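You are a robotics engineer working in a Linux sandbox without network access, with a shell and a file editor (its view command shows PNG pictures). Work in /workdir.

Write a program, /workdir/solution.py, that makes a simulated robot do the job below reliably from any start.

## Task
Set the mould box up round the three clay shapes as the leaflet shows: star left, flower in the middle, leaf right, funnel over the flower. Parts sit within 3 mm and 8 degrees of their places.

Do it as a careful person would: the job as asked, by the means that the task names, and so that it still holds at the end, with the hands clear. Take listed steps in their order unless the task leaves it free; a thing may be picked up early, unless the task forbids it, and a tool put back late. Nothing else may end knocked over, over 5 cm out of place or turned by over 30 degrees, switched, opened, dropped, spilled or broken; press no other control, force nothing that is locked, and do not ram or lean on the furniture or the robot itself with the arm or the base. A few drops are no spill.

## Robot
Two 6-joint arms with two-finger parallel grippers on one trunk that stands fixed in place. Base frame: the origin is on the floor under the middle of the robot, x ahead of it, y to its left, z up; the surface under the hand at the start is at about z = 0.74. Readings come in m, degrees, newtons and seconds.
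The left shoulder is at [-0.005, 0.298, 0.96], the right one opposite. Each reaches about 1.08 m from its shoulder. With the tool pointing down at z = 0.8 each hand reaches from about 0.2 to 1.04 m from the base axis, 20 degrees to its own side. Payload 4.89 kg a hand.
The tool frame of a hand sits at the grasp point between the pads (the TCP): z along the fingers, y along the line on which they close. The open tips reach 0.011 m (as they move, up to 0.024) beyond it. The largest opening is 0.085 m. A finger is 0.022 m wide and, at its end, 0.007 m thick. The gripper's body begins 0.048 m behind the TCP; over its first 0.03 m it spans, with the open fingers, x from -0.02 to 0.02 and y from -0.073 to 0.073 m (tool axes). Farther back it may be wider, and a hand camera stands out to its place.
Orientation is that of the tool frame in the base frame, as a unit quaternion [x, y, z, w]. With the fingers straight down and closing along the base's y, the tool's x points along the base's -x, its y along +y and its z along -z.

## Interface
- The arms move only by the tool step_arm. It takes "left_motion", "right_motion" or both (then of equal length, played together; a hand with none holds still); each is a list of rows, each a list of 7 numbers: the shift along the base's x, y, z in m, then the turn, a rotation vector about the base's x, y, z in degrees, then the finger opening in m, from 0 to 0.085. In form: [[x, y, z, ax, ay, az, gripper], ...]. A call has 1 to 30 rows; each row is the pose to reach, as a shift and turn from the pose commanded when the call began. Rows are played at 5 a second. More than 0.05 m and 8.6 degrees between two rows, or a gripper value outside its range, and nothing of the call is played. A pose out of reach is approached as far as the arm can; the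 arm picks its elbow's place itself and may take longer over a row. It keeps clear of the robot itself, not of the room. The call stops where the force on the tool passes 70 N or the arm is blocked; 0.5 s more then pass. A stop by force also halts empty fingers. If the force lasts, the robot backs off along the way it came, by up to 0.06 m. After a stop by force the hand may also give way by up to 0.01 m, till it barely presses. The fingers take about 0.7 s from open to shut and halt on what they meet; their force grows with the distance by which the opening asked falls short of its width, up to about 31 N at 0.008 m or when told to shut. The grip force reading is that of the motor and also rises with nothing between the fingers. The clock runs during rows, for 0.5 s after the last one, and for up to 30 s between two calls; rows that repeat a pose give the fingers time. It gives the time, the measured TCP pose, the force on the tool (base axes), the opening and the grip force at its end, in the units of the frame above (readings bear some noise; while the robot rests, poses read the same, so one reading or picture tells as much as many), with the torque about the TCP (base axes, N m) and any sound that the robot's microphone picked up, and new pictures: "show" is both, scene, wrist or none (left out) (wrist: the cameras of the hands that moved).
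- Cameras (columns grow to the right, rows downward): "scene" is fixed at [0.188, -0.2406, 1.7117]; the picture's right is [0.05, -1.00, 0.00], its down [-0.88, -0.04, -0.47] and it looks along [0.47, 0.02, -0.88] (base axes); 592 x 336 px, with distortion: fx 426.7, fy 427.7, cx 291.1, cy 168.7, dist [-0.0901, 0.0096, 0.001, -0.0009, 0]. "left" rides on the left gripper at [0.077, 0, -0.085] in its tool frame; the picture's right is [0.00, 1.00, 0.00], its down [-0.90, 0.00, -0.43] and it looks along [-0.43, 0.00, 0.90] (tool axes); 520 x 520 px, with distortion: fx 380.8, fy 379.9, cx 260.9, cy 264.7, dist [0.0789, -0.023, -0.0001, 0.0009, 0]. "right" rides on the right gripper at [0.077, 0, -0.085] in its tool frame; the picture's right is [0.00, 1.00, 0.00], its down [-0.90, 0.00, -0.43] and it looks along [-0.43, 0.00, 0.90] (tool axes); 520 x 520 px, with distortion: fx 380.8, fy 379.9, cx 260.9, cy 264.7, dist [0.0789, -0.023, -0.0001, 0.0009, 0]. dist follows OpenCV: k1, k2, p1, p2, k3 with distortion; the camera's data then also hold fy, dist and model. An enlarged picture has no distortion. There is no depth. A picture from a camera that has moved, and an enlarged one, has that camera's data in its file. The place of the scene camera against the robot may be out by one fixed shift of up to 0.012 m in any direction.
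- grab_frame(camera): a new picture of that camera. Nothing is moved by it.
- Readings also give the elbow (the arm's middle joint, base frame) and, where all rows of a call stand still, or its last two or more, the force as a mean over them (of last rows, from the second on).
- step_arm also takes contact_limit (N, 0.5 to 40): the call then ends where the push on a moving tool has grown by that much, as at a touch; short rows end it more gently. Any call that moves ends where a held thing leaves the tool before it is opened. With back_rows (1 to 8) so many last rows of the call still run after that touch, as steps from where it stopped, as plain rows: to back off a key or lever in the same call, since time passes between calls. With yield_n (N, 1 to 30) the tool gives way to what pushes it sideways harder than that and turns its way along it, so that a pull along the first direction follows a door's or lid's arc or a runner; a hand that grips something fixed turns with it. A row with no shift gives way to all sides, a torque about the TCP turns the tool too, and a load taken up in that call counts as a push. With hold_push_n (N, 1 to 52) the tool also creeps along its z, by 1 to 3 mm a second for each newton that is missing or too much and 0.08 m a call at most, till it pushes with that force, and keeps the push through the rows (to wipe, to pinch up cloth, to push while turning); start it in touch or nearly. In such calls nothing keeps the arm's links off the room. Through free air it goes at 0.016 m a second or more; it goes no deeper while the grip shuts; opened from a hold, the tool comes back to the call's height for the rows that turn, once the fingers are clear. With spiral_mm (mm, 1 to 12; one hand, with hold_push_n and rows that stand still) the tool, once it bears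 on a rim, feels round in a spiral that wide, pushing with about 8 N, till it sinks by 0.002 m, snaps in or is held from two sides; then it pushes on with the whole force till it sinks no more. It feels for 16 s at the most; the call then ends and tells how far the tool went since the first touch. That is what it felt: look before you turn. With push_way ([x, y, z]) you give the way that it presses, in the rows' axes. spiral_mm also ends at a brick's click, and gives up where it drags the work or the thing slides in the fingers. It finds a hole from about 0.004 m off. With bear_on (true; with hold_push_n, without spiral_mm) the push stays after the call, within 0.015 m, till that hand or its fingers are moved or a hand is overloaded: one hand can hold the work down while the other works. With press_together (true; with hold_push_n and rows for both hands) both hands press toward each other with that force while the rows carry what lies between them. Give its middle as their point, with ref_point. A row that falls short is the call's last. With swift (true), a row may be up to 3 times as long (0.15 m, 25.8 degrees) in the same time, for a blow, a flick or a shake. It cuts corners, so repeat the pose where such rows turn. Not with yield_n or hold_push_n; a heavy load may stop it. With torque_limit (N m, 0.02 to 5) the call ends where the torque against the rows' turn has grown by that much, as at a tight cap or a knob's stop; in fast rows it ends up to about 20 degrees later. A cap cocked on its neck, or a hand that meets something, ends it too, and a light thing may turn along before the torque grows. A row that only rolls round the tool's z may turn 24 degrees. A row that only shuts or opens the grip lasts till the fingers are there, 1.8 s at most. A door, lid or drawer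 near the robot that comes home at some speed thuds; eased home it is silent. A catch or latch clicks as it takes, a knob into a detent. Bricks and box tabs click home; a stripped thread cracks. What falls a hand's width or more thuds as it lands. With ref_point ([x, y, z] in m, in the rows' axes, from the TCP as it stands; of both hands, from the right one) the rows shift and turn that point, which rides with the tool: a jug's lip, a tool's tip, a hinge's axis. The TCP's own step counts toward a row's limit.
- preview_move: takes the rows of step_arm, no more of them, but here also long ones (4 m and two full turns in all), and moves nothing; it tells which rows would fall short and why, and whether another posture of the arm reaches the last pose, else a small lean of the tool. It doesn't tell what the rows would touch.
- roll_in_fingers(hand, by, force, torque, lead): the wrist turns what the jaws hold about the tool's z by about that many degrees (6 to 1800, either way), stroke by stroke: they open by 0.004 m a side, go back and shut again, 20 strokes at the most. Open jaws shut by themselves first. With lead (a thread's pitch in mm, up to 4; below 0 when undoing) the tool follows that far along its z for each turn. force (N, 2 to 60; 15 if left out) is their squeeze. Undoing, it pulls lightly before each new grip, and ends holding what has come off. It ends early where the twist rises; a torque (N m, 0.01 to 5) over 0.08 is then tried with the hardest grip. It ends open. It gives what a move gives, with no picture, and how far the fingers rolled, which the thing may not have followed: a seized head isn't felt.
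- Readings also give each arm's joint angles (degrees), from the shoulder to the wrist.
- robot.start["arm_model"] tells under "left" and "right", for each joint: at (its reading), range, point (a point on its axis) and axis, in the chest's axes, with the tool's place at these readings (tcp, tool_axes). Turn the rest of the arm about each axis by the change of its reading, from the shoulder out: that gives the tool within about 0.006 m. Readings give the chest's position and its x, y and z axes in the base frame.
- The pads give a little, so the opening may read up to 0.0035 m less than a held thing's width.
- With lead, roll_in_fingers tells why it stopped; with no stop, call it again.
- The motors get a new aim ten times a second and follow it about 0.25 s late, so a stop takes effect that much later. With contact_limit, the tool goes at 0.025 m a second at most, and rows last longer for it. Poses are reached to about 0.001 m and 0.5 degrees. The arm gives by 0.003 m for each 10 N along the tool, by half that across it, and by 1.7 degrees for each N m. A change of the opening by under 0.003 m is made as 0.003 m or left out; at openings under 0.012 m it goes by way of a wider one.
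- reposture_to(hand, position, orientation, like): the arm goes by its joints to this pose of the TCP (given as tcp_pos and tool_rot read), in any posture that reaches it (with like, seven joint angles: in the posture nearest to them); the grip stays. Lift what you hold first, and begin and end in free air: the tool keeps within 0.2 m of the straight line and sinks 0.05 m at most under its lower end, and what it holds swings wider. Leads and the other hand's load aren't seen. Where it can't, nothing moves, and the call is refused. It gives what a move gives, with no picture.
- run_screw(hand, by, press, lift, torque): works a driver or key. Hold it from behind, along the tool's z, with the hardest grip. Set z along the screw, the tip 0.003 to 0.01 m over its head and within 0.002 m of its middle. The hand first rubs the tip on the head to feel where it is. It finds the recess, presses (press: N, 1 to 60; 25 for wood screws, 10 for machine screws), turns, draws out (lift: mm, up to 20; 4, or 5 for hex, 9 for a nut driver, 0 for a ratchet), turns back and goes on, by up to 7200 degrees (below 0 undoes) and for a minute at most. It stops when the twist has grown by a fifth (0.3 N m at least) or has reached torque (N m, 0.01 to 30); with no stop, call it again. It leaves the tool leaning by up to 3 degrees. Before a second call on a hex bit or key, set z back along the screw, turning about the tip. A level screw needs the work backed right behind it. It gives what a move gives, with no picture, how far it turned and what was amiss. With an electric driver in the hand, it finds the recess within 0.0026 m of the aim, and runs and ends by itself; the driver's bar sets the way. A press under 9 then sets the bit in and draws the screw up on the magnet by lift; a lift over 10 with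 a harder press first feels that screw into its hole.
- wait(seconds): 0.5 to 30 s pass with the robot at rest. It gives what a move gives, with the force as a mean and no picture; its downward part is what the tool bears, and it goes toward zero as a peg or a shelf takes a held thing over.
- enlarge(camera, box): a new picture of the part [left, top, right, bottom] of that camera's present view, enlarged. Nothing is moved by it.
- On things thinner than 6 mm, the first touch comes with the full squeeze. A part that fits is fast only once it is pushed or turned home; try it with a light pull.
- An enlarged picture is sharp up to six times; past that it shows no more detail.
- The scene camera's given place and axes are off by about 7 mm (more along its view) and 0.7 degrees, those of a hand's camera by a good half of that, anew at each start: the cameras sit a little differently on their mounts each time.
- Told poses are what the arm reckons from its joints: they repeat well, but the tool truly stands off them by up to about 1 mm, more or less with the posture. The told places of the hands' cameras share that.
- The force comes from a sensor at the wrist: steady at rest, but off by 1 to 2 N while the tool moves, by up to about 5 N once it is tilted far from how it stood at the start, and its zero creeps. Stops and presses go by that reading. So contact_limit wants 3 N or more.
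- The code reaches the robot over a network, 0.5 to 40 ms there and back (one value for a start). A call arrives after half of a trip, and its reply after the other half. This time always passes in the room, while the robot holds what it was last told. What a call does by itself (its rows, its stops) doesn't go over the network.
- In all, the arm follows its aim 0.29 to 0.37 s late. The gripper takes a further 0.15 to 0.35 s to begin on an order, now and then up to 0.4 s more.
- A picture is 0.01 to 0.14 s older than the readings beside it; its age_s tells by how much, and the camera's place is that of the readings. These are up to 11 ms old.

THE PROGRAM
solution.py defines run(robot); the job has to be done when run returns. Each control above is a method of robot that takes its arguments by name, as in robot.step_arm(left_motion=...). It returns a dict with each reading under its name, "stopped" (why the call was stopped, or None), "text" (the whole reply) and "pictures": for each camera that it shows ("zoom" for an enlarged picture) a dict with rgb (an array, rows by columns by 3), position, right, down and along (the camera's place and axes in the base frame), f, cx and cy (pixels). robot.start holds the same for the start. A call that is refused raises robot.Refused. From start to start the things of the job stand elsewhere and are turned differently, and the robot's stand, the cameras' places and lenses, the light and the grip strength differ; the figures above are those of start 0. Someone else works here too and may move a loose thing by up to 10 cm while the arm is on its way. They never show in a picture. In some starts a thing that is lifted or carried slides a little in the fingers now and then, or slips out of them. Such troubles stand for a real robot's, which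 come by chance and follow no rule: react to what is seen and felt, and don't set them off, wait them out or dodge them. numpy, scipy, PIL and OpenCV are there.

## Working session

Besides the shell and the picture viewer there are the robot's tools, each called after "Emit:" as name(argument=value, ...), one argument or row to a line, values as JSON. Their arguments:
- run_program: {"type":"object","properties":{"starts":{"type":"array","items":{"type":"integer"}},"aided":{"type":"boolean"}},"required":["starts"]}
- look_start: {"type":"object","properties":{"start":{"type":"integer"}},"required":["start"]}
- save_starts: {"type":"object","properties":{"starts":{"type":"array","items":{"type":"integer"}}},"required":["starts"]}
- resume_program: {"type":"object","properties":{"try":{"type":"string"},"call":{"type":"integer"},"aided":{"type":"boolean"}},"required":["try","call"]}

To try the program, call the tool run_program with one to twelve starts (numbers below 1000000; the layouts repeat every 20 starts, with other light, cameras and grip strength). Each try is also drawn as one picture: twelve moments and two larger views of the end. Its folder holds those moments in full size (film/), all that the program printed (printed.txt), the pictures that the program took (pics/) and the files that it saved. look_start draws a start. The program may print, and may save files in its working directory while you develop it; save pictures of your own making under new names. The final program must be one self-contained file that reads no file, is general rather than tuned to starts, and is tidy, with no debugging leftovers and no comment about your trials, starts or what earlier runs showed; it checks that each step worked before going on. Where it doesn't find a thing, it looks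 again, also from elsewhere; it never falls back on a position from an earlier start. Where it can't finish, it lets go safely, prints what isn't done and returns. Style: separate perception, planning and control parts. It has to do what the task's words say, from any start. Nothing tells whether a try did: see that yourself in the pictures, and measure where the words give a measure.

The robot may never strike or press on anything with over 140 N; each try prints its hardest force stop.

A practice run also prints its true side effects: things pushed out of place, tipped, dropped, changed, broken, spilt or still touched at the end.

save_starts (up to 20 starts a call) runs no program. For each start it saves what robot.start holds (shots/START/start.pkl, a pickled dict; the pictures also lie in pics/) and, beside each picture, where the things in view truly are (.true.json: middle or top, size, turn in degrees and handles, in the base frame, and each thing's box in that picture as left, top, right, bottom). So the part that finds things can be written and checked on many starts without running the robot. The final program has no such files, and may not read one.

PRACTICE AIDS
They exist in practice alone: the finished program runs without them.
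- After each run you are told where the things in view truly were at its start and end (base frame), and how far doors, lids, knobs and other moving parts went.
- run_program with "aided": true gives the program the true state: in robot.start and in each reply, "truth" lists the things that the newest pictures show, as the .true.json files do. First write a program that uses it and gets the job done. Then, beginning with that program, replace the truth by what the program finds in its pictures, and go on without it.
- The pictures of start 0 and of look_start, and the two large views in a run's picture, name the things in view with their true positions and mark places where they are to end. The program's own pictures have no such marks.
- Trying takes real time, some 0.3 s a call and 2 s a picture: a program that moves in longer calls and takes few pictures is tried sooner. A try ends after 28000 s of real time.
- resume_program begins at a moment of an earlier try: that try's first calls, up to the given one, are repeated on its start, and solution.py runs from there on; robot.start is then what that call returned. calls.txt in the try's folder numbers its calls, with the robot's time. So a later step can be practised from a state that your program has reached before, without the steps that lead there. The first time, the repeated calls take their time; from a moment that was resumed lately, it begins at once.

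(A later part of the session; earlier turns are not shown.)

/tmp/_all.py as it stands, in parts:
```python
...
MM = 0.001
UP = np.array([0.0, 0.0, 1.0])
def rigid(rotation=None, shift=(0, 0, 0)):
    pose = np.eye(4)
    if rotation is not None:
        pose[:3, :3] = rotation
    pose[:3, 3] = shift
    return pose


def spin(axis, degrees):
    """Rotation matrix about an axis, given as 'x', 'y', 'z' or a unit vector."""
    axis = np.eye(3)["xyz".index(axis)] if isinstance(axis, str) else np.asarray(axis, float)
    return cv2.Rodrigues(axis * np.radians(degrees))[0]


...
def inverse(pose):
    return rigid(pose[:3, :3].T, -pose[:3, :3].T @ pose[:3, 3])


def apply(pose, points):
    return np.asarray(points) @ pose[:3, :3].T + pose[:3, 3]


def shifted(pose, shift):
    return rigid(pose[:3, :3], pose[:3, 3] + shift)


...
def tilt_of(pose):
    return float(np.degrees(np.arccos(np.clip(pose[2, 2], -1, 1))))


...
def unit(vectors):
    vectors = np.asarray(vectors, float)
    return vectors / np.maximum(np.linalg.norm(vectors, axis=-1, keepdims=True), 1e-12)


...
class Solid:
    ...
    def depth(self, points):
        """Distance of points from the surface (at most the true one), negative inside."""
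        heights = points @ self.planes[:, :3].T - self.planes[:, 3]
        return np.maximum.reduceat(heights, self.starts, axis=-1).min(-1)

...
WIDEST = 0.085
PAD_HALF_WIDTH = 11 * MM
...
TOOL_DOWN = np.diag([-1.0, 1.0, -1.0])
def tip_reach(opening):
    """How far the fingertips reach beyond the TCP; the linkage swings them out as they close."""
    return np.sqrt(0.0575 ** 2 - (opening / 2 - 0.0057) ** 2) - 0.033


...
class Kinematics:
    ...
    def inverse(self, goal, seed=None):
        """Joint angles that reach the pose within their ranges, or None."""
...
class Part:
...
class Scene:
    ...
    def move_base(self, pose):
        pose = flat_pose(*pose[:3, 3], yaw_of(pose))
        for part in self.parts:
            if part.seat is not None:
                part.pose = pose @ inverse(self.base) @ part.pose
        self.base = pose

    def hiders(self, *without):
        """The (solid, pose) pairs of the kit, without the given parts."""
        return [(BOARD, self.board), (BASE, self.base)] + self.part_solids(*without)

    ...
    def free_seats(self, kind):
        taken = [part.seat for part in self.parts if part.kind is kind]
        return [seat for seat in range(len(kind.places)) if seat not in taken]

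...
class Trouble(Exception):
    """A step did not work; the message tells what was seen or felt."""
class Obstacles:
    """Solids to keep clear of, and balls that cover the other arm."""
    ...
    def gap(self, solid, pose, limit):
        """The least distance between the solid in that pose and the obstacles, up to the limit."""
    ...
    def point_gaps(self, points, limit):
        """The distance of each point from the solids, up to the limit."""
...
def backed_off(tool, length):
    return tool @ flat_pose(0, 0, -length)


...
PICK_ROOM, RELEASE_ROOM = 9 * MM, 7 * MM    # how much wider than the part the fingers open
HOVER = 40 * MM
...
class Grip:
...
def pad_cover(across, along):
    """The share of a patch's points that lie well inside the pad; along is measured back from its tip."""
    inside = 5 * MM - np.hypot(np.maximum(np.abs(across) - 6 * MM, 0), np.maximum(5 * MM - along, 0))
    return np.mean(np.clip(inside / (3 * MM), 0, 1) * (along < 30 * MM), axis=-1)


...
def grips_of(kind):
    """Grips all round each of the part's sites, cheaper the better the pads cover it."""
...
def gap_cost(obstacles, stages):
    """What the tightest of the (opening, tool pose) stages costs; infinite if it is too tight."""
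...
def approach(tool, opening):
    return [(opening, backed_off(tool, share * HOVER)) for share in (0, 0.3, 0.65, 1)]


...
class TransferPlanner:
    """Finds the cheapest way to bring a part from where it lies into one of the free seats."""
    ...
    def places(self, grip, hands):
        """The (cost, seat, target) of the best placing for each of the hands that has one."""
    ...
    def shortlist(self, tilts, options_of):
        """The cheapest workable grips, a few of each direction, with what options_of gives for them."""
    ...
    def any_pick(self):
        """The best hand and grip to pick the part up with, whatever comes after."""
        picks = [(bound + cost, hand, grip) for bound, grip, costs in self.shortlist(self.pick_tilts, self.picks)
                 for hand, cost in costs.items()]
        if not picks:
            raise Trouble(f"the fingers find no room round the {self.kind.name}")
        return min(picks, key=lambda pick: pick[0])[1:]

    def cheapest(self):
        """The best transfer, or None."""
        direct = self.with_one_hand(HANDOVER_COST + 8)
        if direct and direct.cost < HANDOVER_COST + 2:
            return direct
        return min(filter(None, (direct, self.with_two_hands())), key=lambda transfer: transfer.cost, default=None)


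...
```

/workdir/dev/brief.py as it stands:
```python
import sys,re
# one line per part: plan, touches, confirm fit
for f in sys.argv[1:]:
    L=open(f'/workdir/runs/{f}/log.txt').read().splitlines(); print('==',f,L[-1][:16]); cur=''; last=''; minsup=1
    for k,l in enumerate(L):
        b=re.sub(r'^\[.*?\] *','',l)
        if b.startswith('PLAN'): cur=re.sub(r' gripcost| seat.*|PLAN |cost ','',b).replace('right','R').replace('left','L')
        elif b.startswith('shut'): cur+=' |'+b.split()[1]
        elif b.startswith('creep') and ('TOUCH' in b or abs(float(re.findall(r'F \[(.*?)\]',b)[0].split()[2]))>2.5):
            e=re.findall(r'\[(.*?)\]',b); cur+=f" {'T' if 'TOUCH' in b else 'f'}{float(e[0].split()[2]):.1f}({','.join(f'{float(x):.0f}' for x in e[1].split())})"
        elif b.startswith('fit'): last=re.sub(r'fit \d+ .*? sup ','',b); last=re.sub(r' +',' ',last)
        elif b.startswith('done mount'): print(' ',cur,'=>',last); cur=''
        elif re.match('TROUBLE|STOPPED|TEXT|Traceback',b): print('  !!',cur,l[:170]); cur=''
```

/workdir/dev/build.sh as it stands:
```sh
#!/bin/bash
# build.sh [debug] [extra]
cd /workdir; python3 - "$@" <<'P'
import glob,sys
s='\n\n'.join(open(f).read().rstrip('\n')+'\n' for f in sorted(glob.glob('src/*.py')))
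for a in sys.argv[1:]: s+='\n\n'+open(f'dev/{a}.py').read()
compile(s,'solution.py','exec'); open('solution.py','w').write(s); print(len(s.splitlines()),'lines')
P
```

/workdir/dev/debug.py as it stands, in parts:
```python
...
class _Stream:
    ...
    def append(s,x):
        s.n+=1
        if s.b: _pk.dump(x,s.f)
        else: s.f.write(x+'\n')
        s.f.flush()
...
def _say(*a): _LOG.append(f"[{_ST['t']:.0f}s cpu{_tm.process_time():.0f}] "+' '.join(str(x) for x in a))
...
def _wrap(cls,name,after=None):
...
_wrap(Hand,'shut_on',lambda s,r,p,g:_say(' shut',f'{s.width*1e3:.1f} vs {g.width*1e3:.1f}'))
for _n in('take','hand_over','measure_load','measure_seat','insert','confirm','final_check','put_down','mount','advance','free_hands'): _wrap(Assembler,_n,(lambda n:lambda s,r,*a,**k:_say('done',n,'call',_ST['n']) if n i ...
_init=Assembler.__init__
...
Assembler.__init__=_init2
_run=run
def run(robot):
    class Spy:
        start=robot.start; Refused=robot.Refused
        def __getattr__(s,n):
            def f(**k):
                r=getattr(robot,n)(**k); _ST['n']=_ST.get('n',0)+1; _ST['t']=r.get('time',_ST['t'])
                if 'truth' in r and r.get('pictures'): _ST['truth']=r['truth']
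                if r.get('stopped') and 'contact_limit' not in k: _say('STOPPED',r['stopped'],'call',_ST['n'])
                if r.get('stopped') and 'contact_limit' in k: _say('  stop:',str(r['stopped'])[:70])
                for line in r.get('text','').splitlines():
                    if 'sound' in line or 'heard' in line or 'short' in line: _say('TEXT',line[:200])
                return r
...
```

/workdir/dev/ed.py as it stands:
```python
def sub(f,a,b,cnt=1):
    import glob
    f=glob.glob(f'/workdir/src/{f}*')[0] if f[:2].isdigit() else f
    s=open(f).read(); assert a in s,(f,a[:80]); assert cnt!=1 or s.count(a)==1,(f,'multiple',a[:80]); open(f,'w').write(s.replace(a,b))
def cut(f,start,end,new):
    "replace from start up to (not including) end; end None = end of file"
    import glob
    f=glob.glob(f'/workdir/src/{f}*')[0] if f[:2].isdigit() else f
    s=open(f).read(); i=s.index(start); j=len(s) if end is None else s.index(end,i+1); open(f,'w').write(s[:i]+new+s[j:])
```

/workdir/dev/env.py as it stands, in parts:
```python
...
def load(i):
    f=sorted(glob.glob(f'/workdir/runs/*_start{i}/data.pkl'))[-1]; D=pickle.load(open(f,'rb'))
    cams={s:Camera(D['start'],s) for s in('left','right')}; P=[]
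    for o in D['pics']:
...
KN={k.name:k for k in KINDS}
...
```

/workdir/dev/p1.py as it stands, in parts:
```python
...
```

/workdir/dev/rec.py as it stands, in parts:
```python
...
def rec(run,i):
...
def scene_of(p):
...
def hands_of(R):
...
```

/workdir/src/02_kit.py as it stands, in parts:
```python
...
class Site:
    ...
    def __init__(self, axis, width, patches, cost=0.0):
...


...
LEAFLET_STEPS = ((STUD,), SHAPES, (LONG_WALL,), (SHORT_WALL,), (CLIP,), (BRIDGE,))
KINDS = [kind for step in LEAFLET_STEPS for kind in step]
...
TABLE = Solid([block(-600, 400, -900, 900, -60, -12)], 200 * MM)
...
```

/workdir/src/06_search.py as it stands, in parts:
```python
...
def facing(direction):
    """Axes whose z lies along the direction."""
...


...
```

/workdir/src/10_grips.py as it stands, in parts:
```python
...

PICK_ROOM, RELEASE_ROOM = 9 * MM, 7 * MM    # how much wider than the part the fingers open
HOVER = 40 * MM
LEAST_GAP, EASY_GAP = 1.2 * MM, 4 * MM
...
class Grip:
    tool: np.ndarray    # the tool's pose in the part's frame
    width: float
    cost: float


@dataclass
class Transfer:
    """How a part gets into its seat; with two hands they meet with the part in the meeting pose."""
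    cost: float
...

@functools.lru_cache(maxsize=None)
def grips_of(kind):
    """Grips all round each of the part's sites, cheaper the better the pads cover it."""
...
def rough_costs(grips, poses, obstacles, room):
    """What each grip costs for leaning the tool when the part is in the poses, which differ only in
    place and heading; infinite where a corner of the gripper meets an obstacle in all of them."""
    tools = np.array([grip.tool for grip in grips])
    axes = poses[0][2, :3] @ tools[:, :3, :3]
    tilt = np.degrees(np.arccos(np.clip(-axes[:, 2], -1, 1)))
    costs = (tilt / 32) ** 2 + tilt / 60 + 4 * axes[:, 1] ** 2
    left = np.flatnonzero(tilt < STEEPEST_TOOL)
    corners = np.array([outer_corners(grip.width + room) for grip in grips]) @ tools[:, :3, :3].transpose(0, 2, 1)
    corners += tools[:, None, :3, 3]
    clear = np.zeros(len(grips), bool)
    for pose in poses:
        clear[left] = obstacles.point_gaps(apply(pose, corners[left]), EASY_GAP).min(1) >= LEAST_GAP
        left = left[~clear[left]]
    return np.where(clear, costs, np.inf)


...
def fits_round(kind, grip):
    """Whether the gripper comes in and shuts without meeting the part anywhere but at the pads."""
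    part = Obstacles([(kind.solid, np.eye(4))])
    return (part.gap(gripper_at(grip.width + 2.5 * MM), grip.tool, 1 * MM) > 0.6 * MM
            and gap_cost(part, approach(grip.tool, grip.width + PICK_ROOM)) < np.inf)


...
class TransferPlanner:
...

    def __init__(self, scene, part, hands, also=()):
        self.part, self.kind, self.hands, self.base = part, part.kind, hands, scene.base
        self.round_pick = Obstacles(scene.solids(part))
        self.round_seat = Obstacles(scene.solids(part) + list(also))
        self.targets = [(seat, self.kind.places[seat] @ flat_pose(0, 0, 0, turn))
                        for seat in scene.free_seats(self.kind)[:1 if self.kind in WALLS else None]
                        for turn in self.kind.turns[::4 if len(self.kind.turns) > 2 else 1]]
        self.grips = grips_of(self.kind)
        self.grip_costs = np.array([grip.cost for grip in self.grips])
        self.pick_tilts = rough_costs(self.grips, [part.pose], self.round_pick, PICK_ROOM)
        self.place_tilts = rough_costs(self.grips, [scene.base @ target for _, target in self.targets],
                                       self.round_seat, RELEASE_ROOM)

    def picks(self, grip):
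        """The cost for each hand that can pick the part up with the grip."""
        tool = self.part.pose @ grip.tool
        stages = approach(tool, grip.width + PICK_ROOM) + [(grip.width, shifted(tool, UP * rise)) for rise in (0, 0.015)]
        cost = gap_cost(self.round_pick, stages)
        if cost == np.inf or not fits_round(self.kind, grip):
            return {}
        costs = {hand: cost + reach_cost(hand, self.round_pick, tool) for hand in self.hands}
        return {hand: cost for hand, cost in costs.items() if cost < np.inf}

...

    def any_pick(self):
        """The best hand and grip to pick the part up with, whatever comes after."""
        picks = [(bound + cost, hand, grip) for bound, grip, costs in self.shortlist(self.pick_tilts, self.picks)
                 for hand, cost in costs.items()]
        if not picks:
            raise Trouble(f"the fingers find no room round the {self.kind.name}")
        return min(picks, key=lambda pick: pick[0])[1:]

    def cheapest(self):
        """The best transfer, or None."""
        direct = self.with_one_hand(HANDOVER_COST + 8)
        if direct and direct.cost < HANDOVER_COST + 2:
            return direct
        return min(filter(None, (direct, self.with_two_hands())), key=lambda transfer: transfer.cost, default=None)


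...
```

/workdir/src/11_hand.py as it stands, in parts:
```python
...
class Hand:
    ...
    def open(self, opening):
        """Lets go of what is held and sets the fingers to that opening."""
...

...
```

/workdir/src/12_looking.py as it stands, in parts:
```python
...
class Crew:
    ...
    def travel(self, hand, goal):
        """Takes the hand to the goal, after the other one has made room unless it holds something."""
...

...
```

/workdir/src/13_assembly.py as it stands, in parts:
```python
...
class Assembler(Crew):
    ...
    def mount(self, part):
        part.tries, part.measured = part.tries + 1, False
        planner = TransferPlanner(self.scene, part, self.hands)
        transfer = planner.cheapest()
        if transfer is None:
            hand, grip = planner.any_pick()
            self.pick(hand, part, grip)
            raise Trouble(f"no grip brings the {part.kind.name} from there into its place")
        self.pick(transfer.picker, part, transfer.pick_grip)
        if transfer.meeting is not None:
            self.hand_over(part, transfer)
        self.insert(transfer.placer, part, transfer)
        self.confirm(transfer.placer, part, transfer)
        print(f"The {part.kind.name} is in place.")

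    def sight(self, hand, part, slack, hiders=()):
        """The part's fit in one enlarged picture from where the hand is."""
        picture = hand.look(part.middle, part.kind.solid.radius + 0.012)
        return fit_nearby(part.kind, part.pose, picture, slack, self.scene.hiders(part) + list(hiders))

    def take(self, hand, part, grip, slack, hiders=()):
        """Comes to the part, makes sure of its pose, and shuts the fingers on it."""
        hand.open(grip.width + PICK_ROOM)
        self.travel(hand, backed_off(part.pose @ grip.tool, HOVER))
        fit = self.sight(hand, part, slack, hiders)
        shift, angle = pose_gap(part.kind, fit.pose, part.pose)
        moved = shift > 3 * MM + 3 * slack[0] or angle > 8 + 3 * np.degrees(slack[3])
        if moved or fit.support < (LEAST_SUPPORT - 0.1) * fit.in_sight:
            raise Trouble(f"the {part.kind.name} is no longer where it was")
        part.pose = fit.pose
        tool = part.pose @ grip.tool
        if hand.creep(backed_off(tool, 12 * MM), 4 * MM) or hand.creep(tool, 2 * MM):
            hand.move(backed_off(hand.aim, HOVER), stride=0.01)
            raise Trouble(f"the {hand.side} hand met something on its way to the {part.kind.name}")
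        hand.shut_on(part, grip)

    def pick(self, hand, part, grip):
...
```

```bash
cd /workdir/dev; cat > q1.py <<'P'
from rec import *
from scipy.spatial import ConvexHull
from p1 import desc
rng=np.random.default_rng(int(os.environ.get('SEED',0)))
def com(kind):
    s=kind.solid; lo,hi=s.corners.min(0),s.corners.max(0); p=lo+(hi-lo)*np.random.default_rng(1).random((6000,3)); return p[s.depth(p)<0].mean(0)
def stable(kind):
    h=ConvexHull(kind.solid.corners); c=com(kind); out={}
    # roll the hull from random directions down to a stable face
    d=unit(np.random.default_rng(2).normal(size=(300,3))); V=kind.solid.corners[h.vertices]-c
    for v in d:
        for it in range(400):
            k=np.argmax(V@v); g=V[k]-v*(V[k]@v); v=unit(v-unit(g)*0.03*(0.985**it))
        yield v
def drop(kind,down,xy,obs,z0):
    R=spin('z',rng.uniform(0,360))@np.diag([1,-1,-1])@facing(down).T; low=(kind.solid.corners@R.T)[:,2].min()
    pose=rigid(R,[*xy,z0-low]); pose[:2,3]-=(R@kind.solid.centre)[:2]
    for it in range(60):
        g=obs.gap(kind.solid,pose,0.03)
        if g<0.2*MM: break
        pose=shifted(pose,-UP*max(g*.9,.1*MM))
    pts=apply(pose,np.vstack([kind.solid.points,kind.solid.corners])); t=pts[obs.point_gaps(pts-0.6*MM*UP,1*MM)<0.05*MM]
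    c=apply(pose,COM[kind])[:2]
    if len(t)<3: return None
    hull=cv2.convexHull(np.float32(t[:,:2]/MM)); return pose if cv2.pointPolygonTest(hull,tuple((c/MM).tolist()),True)>-0.3 else None
COM={k:com(k) for k in KINDS}
def cases(sc,kind,n):
    obs=Obstacles(sc.hiders()+[(TABLE,sc.board)]); S=list(stable(kind)); out=[]
    for t in range(40*n):
        xy=apply(sc.base,[rng.uniform(-.13,.1),rng.uniform(-.16,.16),0])[:2]
        p=drop(kind,S[rng.integers(len(S))],xy,obs,sc.base[2,3]+.08)
        if p is not None and apply(p,kind.solid.corners)[:,2].min()<sc.base[2,3]+.03: out.append(p)
        if len(out)==n: break
    return out
def staged(R,kind):
    sc=scene_of([p for p in R['P'] if p.o['scene'] and len(p.o['scene']['parts'])==14][0]); sc.move_base(sc.base)
    last=[p for p in sc.parts if p.kind is kind][-1]
    for step in LEAFLET_STEPS:
        for part in [p for p in sc.parts if p.kind in step and p is not last]:
            part.seat=sc.free_seats(part.kind)[0]; part.pose=sc.base@part.kind.places[part.seat]
        if kind in step: break
    sc.parts.remove(last); return sc
if __name__=='__main__':
  R=rec('014',20); H=hands_of(R); n=int(sys.argv[1])
  for name in sys.argv[2:]:
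    kind=KN[name]; sc=staged(R,kind); cnt=collections.Counter(); t0=time.time()
    for pose in cases(sc,kind,n):
        part=Part(kind,pose); sc.parts.append(part); pl=TransferPlanner(sc,part,H)
        r=pl.cheapest() if os.environ.get('FULL') else None
        if r: res='two' if r.meeting is not None else 'one'
        else:
            try: pl.any_pick(); res='pick'
            except Trouble: res='NONE'
        if res=='NONE' or (res=='pick' and os.environ.get('FULL')): print('  ',name,res,(apply(inverse(sc.base),part.middle)*1e3).round(),'z',pose[:3,2].round(2))
        cnt[res]+=1; sc.parts.remove(part)
    print(name,dict(cnt),f'{time.time()-t0:.0f}s',flush=True)
P
(python3 q1.py 60 stud clip star leaf > /tmp/qa.txt 2>&1 &) ; timeout 550 python3 q1.py 40 flower bridge "long wall" "short wall" > /tmp/qb.txt 2>&1; sleep 20; cat /tmp/qa.txt /tmp/qb.txt
```

```text
   stud NONE [ 57. 132. -16.] z [-0.62  0.78 -0.  ]
   stud NONE [-42. 159. -10.] z [-0. -0. -1.]
   stud NONE [-78.  39. -16.] z [ 0.5  -0.86 -0.  ]
   stud NONE [ 87. -43. -16.] z [ 0.62 -0.79 -0.  ]
   stud NONE [ 99. 144. -16.] z [-1.   -0.05  0.  ]
   stud NONE [ 75. 103. -16.] z [ 0.99 -0.11 -0.  ]
   stud NONE [ 54. 136. -16.] z [0.99 0.1  0.  ]
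   stud NONE [ -6. -18.   6.] z [ 0.25 -0.97  0.  ]
   stud NONE [  84. -139.  -16.] z [-0.84 -0.54 -0.  ]
   stud NONE [-37. 131. -16.] z [ 0.27 -0.96  0.  ]
   stud NONE [-31.  -4.   6.] z [-0.99 -0.16 -0.  ]
   stud NONE [ 42. 115. -16.] z [ 1.   -0.02  0.  ]
   stud NONE [-98.  54. -16.] z [ 0.87 -0.5   0.  ]
   stud NONE [-39. 131. -16.] z [-0.38  0.93 -0.  ]
   stud NONE [-110.  154.  -16.] z [-0.43  0.9   0.  ]
   stud NONE [-85.  25. -16.] z [-0.23 -0.97  0.  ]
   stud NONE [-21. 132. -16.] z [-0.51 -0.86  0.  ]
   stud NONE [-18. 156. -16.] z [-0.23 -0.97  0.  ]
   stud NONE [-78. -44. -16.] z [ 0.5   0.87 -0.  ]
   stud NONE [ 41. 113. -16.] z [ 0.77 -0.64  0.  ]
stud {'pick': 40, 'NONE': 20} 109s
   clip NONE [-90.  56. -10.] z [0.76 0.65 0.  ]
   clip NONE [ 72. 126. -10.] z [ 0.3  -0.95  0.  ]
   clip NONE [-103.   54.  -13.] z [-0. -0. -1.]
   clip NONE [-95. -88. -13.] z [ 0. -0. -1.]
   clip NONE [ 45. 113. -13.] z [ 0.  0. -1.]
   clip NONE [-85.  60. -10.] z [-1.   -0.06  0.  ]
clip {'pick': 54, 'NONE': 6} 95s
   flower NONE [ 57. 132. -11.] z [-0.47 -0.37  0.8 ]
   flower NONE [-37. 131. -10.] z [-0.7  -0.19  0.69]
   flower NONE [-18. 156. -10.] z [-0.57  0.4   0.71]
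flower {'pick': 37, 'NONE': 3} 83s
bridge {'pick': 40} 157s
   long wall NONE [ 85. 115. -19.] z [0.65 0.76 0.  ]
   long wall NONE [-105.  157.  -19.] z [-0.06 -1.    0.  ]
   long wall NONE [ 78. 140. -19.] z [ 0.07 -1.    0.  ]
   long wall NONE [-30. 148. -19.] z [-0.22 -0.97 -0.  ]
   long wall NONE [ 42. 154. -19.] z [ 0.02 -1.   -0.  ]
   long wall NONE [-92. 142. -19.] z [ 0.29  0.96 -0.  ]
   long wall NONE [  4. 134. -19.] z [ 0.14  0.99 -0.  ]
   long wall NONE [-63.   4.   3.] z [-0.94  0.35 -0.  ]
   long wall NONE [ 60. 127. -19.] z [-0.31 -0.95  0.  ]
long wall {'pick': 31, 'NONE': 9} 30s
   short wall NONE [-37. 133. -19.] z [ 0.13 -0.99  0.  ]
   short wall NONE [  42. -132.  -19.] z [-0.19  0.98 -0.  ]
   short wall NONE [-31. 146. -19.] z [-0.4   0.92  0.  ]
   short wall NONE [ 82. 127. -19.] z [ 0.22  0.97 -0.  ]
   short wall NONE [  6. 141. -19.] z [-0.63 -0.78  0.  ]
short wall {'pick': 35, 'NONE': 5} 18s
```

```bash
cd /workdir/dev; python3 - <<'P'
from ed import *
sub('10','''PICK_ROOM, RELEASE_ROOM = 9 * MM, 7 * MM    # how much wider than the part the fingers open
''','''PICK_ROOM, RELEASE_ROOM, TIGHT_ROOM = 9 * MM, 7 * MM, 4.5 * MM  # how much wider than the part the fingers open
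''')
sub('10','''    width: float
    cost: float


@dataclass
class Transfer''','''    width: float
    cost: float
    room: float = PICK_ROOM


@dataclass
class Transfer''')
sub('10','''@functools.lru_cache(maxsize=None)
def outer_corners''','''def makeshift_grips(part):
    """Grips across the part just as it lies, good only for lifting it out of a tight spot."""
    solid, grips = part.kind.solid, []
    reach = np.linspace(-1, 1, 9) * (6 * MM + 0.4 * solid.radius)
    for heading, lean, roll in itertools.product(range(0, 180, 12), (0, 20, -20, 40, -40), (0, 15, -15)):
        axes = part.pose[:3, :3].T @ spin("z", heading) @ spin("y", lean) @ spin("x", roll) @ TOOL_DOWN
        x, y, z = ((solid.points - solid.centre) @ axes).T
        for offset, depth in itertools.product(reach, z.min() + np.array([4, 7, 9, 11, 14, 18]) * MM):
            between_pads = (np.abs(x - offset) < PAD_HALF_WIDTH) & (z < depth)
            if between_pads.sum() < 10:
                continue
            low, high = y[between_pads].min(), y[between_pads].max()
            touched = [np.c_[x, z][between_pads & (np.abs(y - face) < 0.4 * MM)] for face in (low, high)]
            skew = np.linalg.norm(np.maximum(np.max([points.min(0) for points in touched], axis=0)
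                                             - np.min([points.max(0) for points in touched], axis=0), 0))
            cover = min(pad_cover(points[:, 0] - offset, depth - points[:, 1]) for points in touched)
            width = high - low
            if 4 * MM < width < WIDEST - PICK_ROOM and skew < 0.2 * width and cover > 0.3:
                origin = solid.centre + axes @ [offset, (low + high) / 2, depth - tip_reach(width)]
                cost = 3 + 3 * (1 - cover) + 10 * skew / width + 40 * abs(offset)
                grips += [Grip(rigid(axes * (side, side, 1), origin), width, cost + extra, room)
                          for side in (1, -1) for room, extra in ((PICK_ROOM, 0), (TIGHT_ROOM, 2))]
    return grips


@functools.lru_cache(maxsize=None)
def outer_corners''')
sub('10','''    corners = np.array([outer_corners(grip.width + room) for grip in grips]) @ tools[:, :3, :3].transpose(0, 2, 1)
    corners += tools[:, None, :3, 3]
''','''    corners = np.array([outer_corners(round(grip.width + min(room, grip.room), 4)) for grip in grips])
    corners = corners @ tools[:, :3, :3].transpose(0, 2, 1) + tools[:, None, :3, 3]
''')
sub('10','''@functools.lru_cache(maxsize=None)
def fits_round''','''@functools.lru_cache(maxsize=20000)
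def fits_round''')
sub('10','''            and gap_cost(part, approach(grip.tool, grip.width + PICK_ROOM)) < np.inf)''','''            and gap_cost(part, approach(grip.tool, grip.width + grip.room)) < np.inf)''')
sub('10','''    def __init__(self, scene, part, hands, also=()):''','''    def __init__(self, scene, part, hands, also=(), more_grips=()):''')
sub('10','''        self.grips = grips_of(self.kind)
''','''        self.grips = grips_of(self.kind) + list(more_grips)
''')
sub('10','''        stages = approach(tool, grip.width + PICK_ROOM) + [(grip.width, shifted(tool, UP * rise)) for rise in (0, 0.015)]
        cost = gap_cost(self.round_pick, stages)
''','''        stages = [(grip.width, shifted(tool, UP * rise)) for rise in (0, 0.015)]
        cost = gap_cost(self.round_pick, approach(tool, grip.width + grip.room) + stages)
''')
cut('10','''    def any_pick(self):''','''    def cheapest''','''    def any_pick(self):
        """The best hand and grip to pick the part up with, whatever comes after; None if there is none."""
        picks = [(bound + cost, hand, grip) for bound, grip, costs in self.shortlist(self.pick_tilts, self.picks)
                 for hand, cost in costs.items()]
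        return min(picks, key=lambda pick: pick[0])[1:] if picks else None

''')
sub('13','''        hand.open(grip.width + PICK_ROOM)
        self.travel(hand, backed_off(part.pose @ grip.tool, HOVER))''','''        hand.open(grip.width + grip.room)
        self.travel(hand, backed_off(part.pose @ grip.tool, HOVER))''')
P
sed -i 's/            try: pl.any_pick(); res=.pick.$/            res="pick" if pl.any_pick() else "makeshift" if TransferPlanner(sc,part,H,more_grips=makeshift_grips(part)).any_pick() else "NONE"/; /except Trouble: res=/d' q1.py; 
(python3 q1.py 60 stud clip  > /tmp/qa.txt 2>&1 &) ; timeout 550 python3 q1.py 40 flower "long wall" "short wall" > /tmp/qb.txt 2>&1; sleep 150; cat /tmp/qa.txt /tmp/qb.txt
```

```text
   stud NONE [ 57. 132. -16.] z [-0.62  0.78 -0.  ]
   stud NONE [-42. 159. -10.] z [-0. -0. -1.]
   stud NONE [ 54. 136. -16.] z [0.99 0.1  0.  ]
   stud NONE [-37. 131. -16.] z [ 0.27 -0.96  0.  ]
   stud NONE [-39. 131. -16.] z [-0.38  0.93 -0.  ]
   stud NONE [-21. 132. -16.] z [-0.51 -0.86  0.  ]
   stud NONE [-18. 156. -16.] z [-0.23 -0.97  0.  ]
stud {'pick': 40, 'NONE': 7, 'makeshift': 13} 303s
   leaf NONE [-124.  -94.  -12.] z [-0.69 -0.1   0.71]
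   leaf NONE [ 71. 120. -12.] z [0.68 0.15 0.71]
   leaf NONE [ 90. 125. -12.] z [-0.66  0.23  0.71]
   leaf NONE [  31. -125.  -12.] z [-0.67 -0.21  0.71]
   leaf NONE [-77. 116. -12.] z [-0.7  -0.05  0.71]
   leaf NONE [ 22. 132. -12.] z [ 0.26 -0.65  0.71]
   leaf NONE [-56. 132. -10.] z [-0.14 -0.11 -0.98]
   leaf NONE [-43. 128. -12.] z [-0.42 -0.56  0.71]
   leaf NONE [-37. 135. -12.] z [0.33 0.62 0.71]
leaf {'pick': 51, 'NONE': 9} 201s
   flower NONE [-18. 156. -10.] z [-0.57  0.4   0.71]
flower {'pick': 37, 'makeshift': 2, 'NONE': 1} 177s
   long wall NONE [ 71. 141. -19.] z [ 0.07 -1.    0.  ]
   long wall NONE [ 59. 127. -19.] z [0.15 0.99 0.  ]
   long wall NONE [ 90. 125. -19.] z [-0.32 -0.95  0.  ]
   long wall NONE [ 78. 140. -19.] z [ 0.07 -1.    0.  ]
   long wall NONE [-30. 148. -19.] z [-0.22 -0.97 -0.  ]
   long wall NONE [ 42. 154. -19.] z [ 0.02 -1.   -0.  ]
   long wall NONE [  4. 134. -19.] z [ 0.14  0.99 -0.  ]
long wall {'pick': 27, 'makeshift': 6, 'NONE': 7} 39s
short wall {'pick': 32, 'makeshift': 8} 37s
```

```bash
cd /workdir/dev; python3 - <<'P'
from ed import *
cut('13','''        planner = TransferPlanner(self.scene, part, self.hands)
        transfer = planner.cheapest()''','''        self.pick(transfer.picker''','''        transfer = TransferPlanner(self.scene, part, self.hands).cheapest()
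        if transfer is None:
            self.lift_out(part)
            raise Trouble(f"no grip brings the {part.kind.name} from there into its place")
''')
sub('13','''    def sight(self, hand''','''    def lift_out(self, part):
        """Picks the part up in any way, so that it can be put down where there is more room."""
        pick = TransferPlanner(self.scene, part, self.hands, more_grips=makeshift_grips(part)).any_pick()
        if pick is None:
            raise Trouble(f"the fingers find no room round the {part.kind.name}")
        hand, grip = pick
        self.pick(hand, part, grip)

    def sight(self, hand''')
sub('/workdir/dev/debug.py','''for _n in('take',''','''_wrap(Crew,'travel')
_wrap(TransferPlanner,'any_pick',lambda s,r:_say('ANYPICK',r and f"{r[0].side} w {r[1].width*1e3:.1f} room {r[1].room*1e3:.0f} cost {r[1].cost:.1f} tilt {180-tilt_of(s.part.pose@r[1].tool):.0f}"))
for _n in('take',''')
sub('/workdir/dev/debug.py','''                r=getattr(robot,n)(**k); ''','''                r=_inject(robot,n,k); ''')
sub('/workdir/dev/debug.py','''_run=run
''','''_run=run
def _inject(robot,n,k): return getattr(robot,n)(**k)
''')
P
cat > drops.py <<'P'
# ---- development only: lets go of carried parts at random, to practise the recovery
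_DP,_DSEED=0.3,1
MOST_TROUBLES=24
def _inject(robot,n,k):
    if 'rng' not in _ST: _ST['rng']=np.random.default_rng([_DSEED,int(robot.start['pictures']['left']['rgb'].sum())]); _ST['drops']=0
    rng=_ST['rng']
    if n=='step_arm' and _ST['where'][-1:]==['travel'] and 'put_down' not in _ST['where'] and _ST['drops']<5:
        key=[x for x in k if x.endswith('_motion')][0]; rows=k[key]; side=key.split('_')[0]; h=getattr(_ST['A'],side)
        if h.load and len(rows)>6 and rng.random()<_DP:
            j=int(rng.integers(0,len(rows)-3)); w=min(h.opening+.012,.085); _ST['drops']+=1
            rows=[list(r) for r in rows[:j+5]]
            for r in rows[j:]: r[6]=w
            robot.step_arm(**{key:rows}); r=robot.step_arm(**{key:[[0]*7]*4}); _ST['n']+=1
            _say('INJECT drop',h.load.kind.name,'row',j,'of',len(k[key]),'at',(np.array(r[side+'_tcp_pos'])-_ST['A'].scene.base[:3,3]).round(3)*1e3)
            return dict(r,stopped='the held thing left the tool')
    return getattr(robot,n)(**k)
P
./build.sh debug drops; sed -i "s/TROUBLE|STOPPED|TEXT|Traceback/TROUBLE|INJECT|ANYPICK|TEXT|Traceback/" brief.py
```

```text
2247 lines
```

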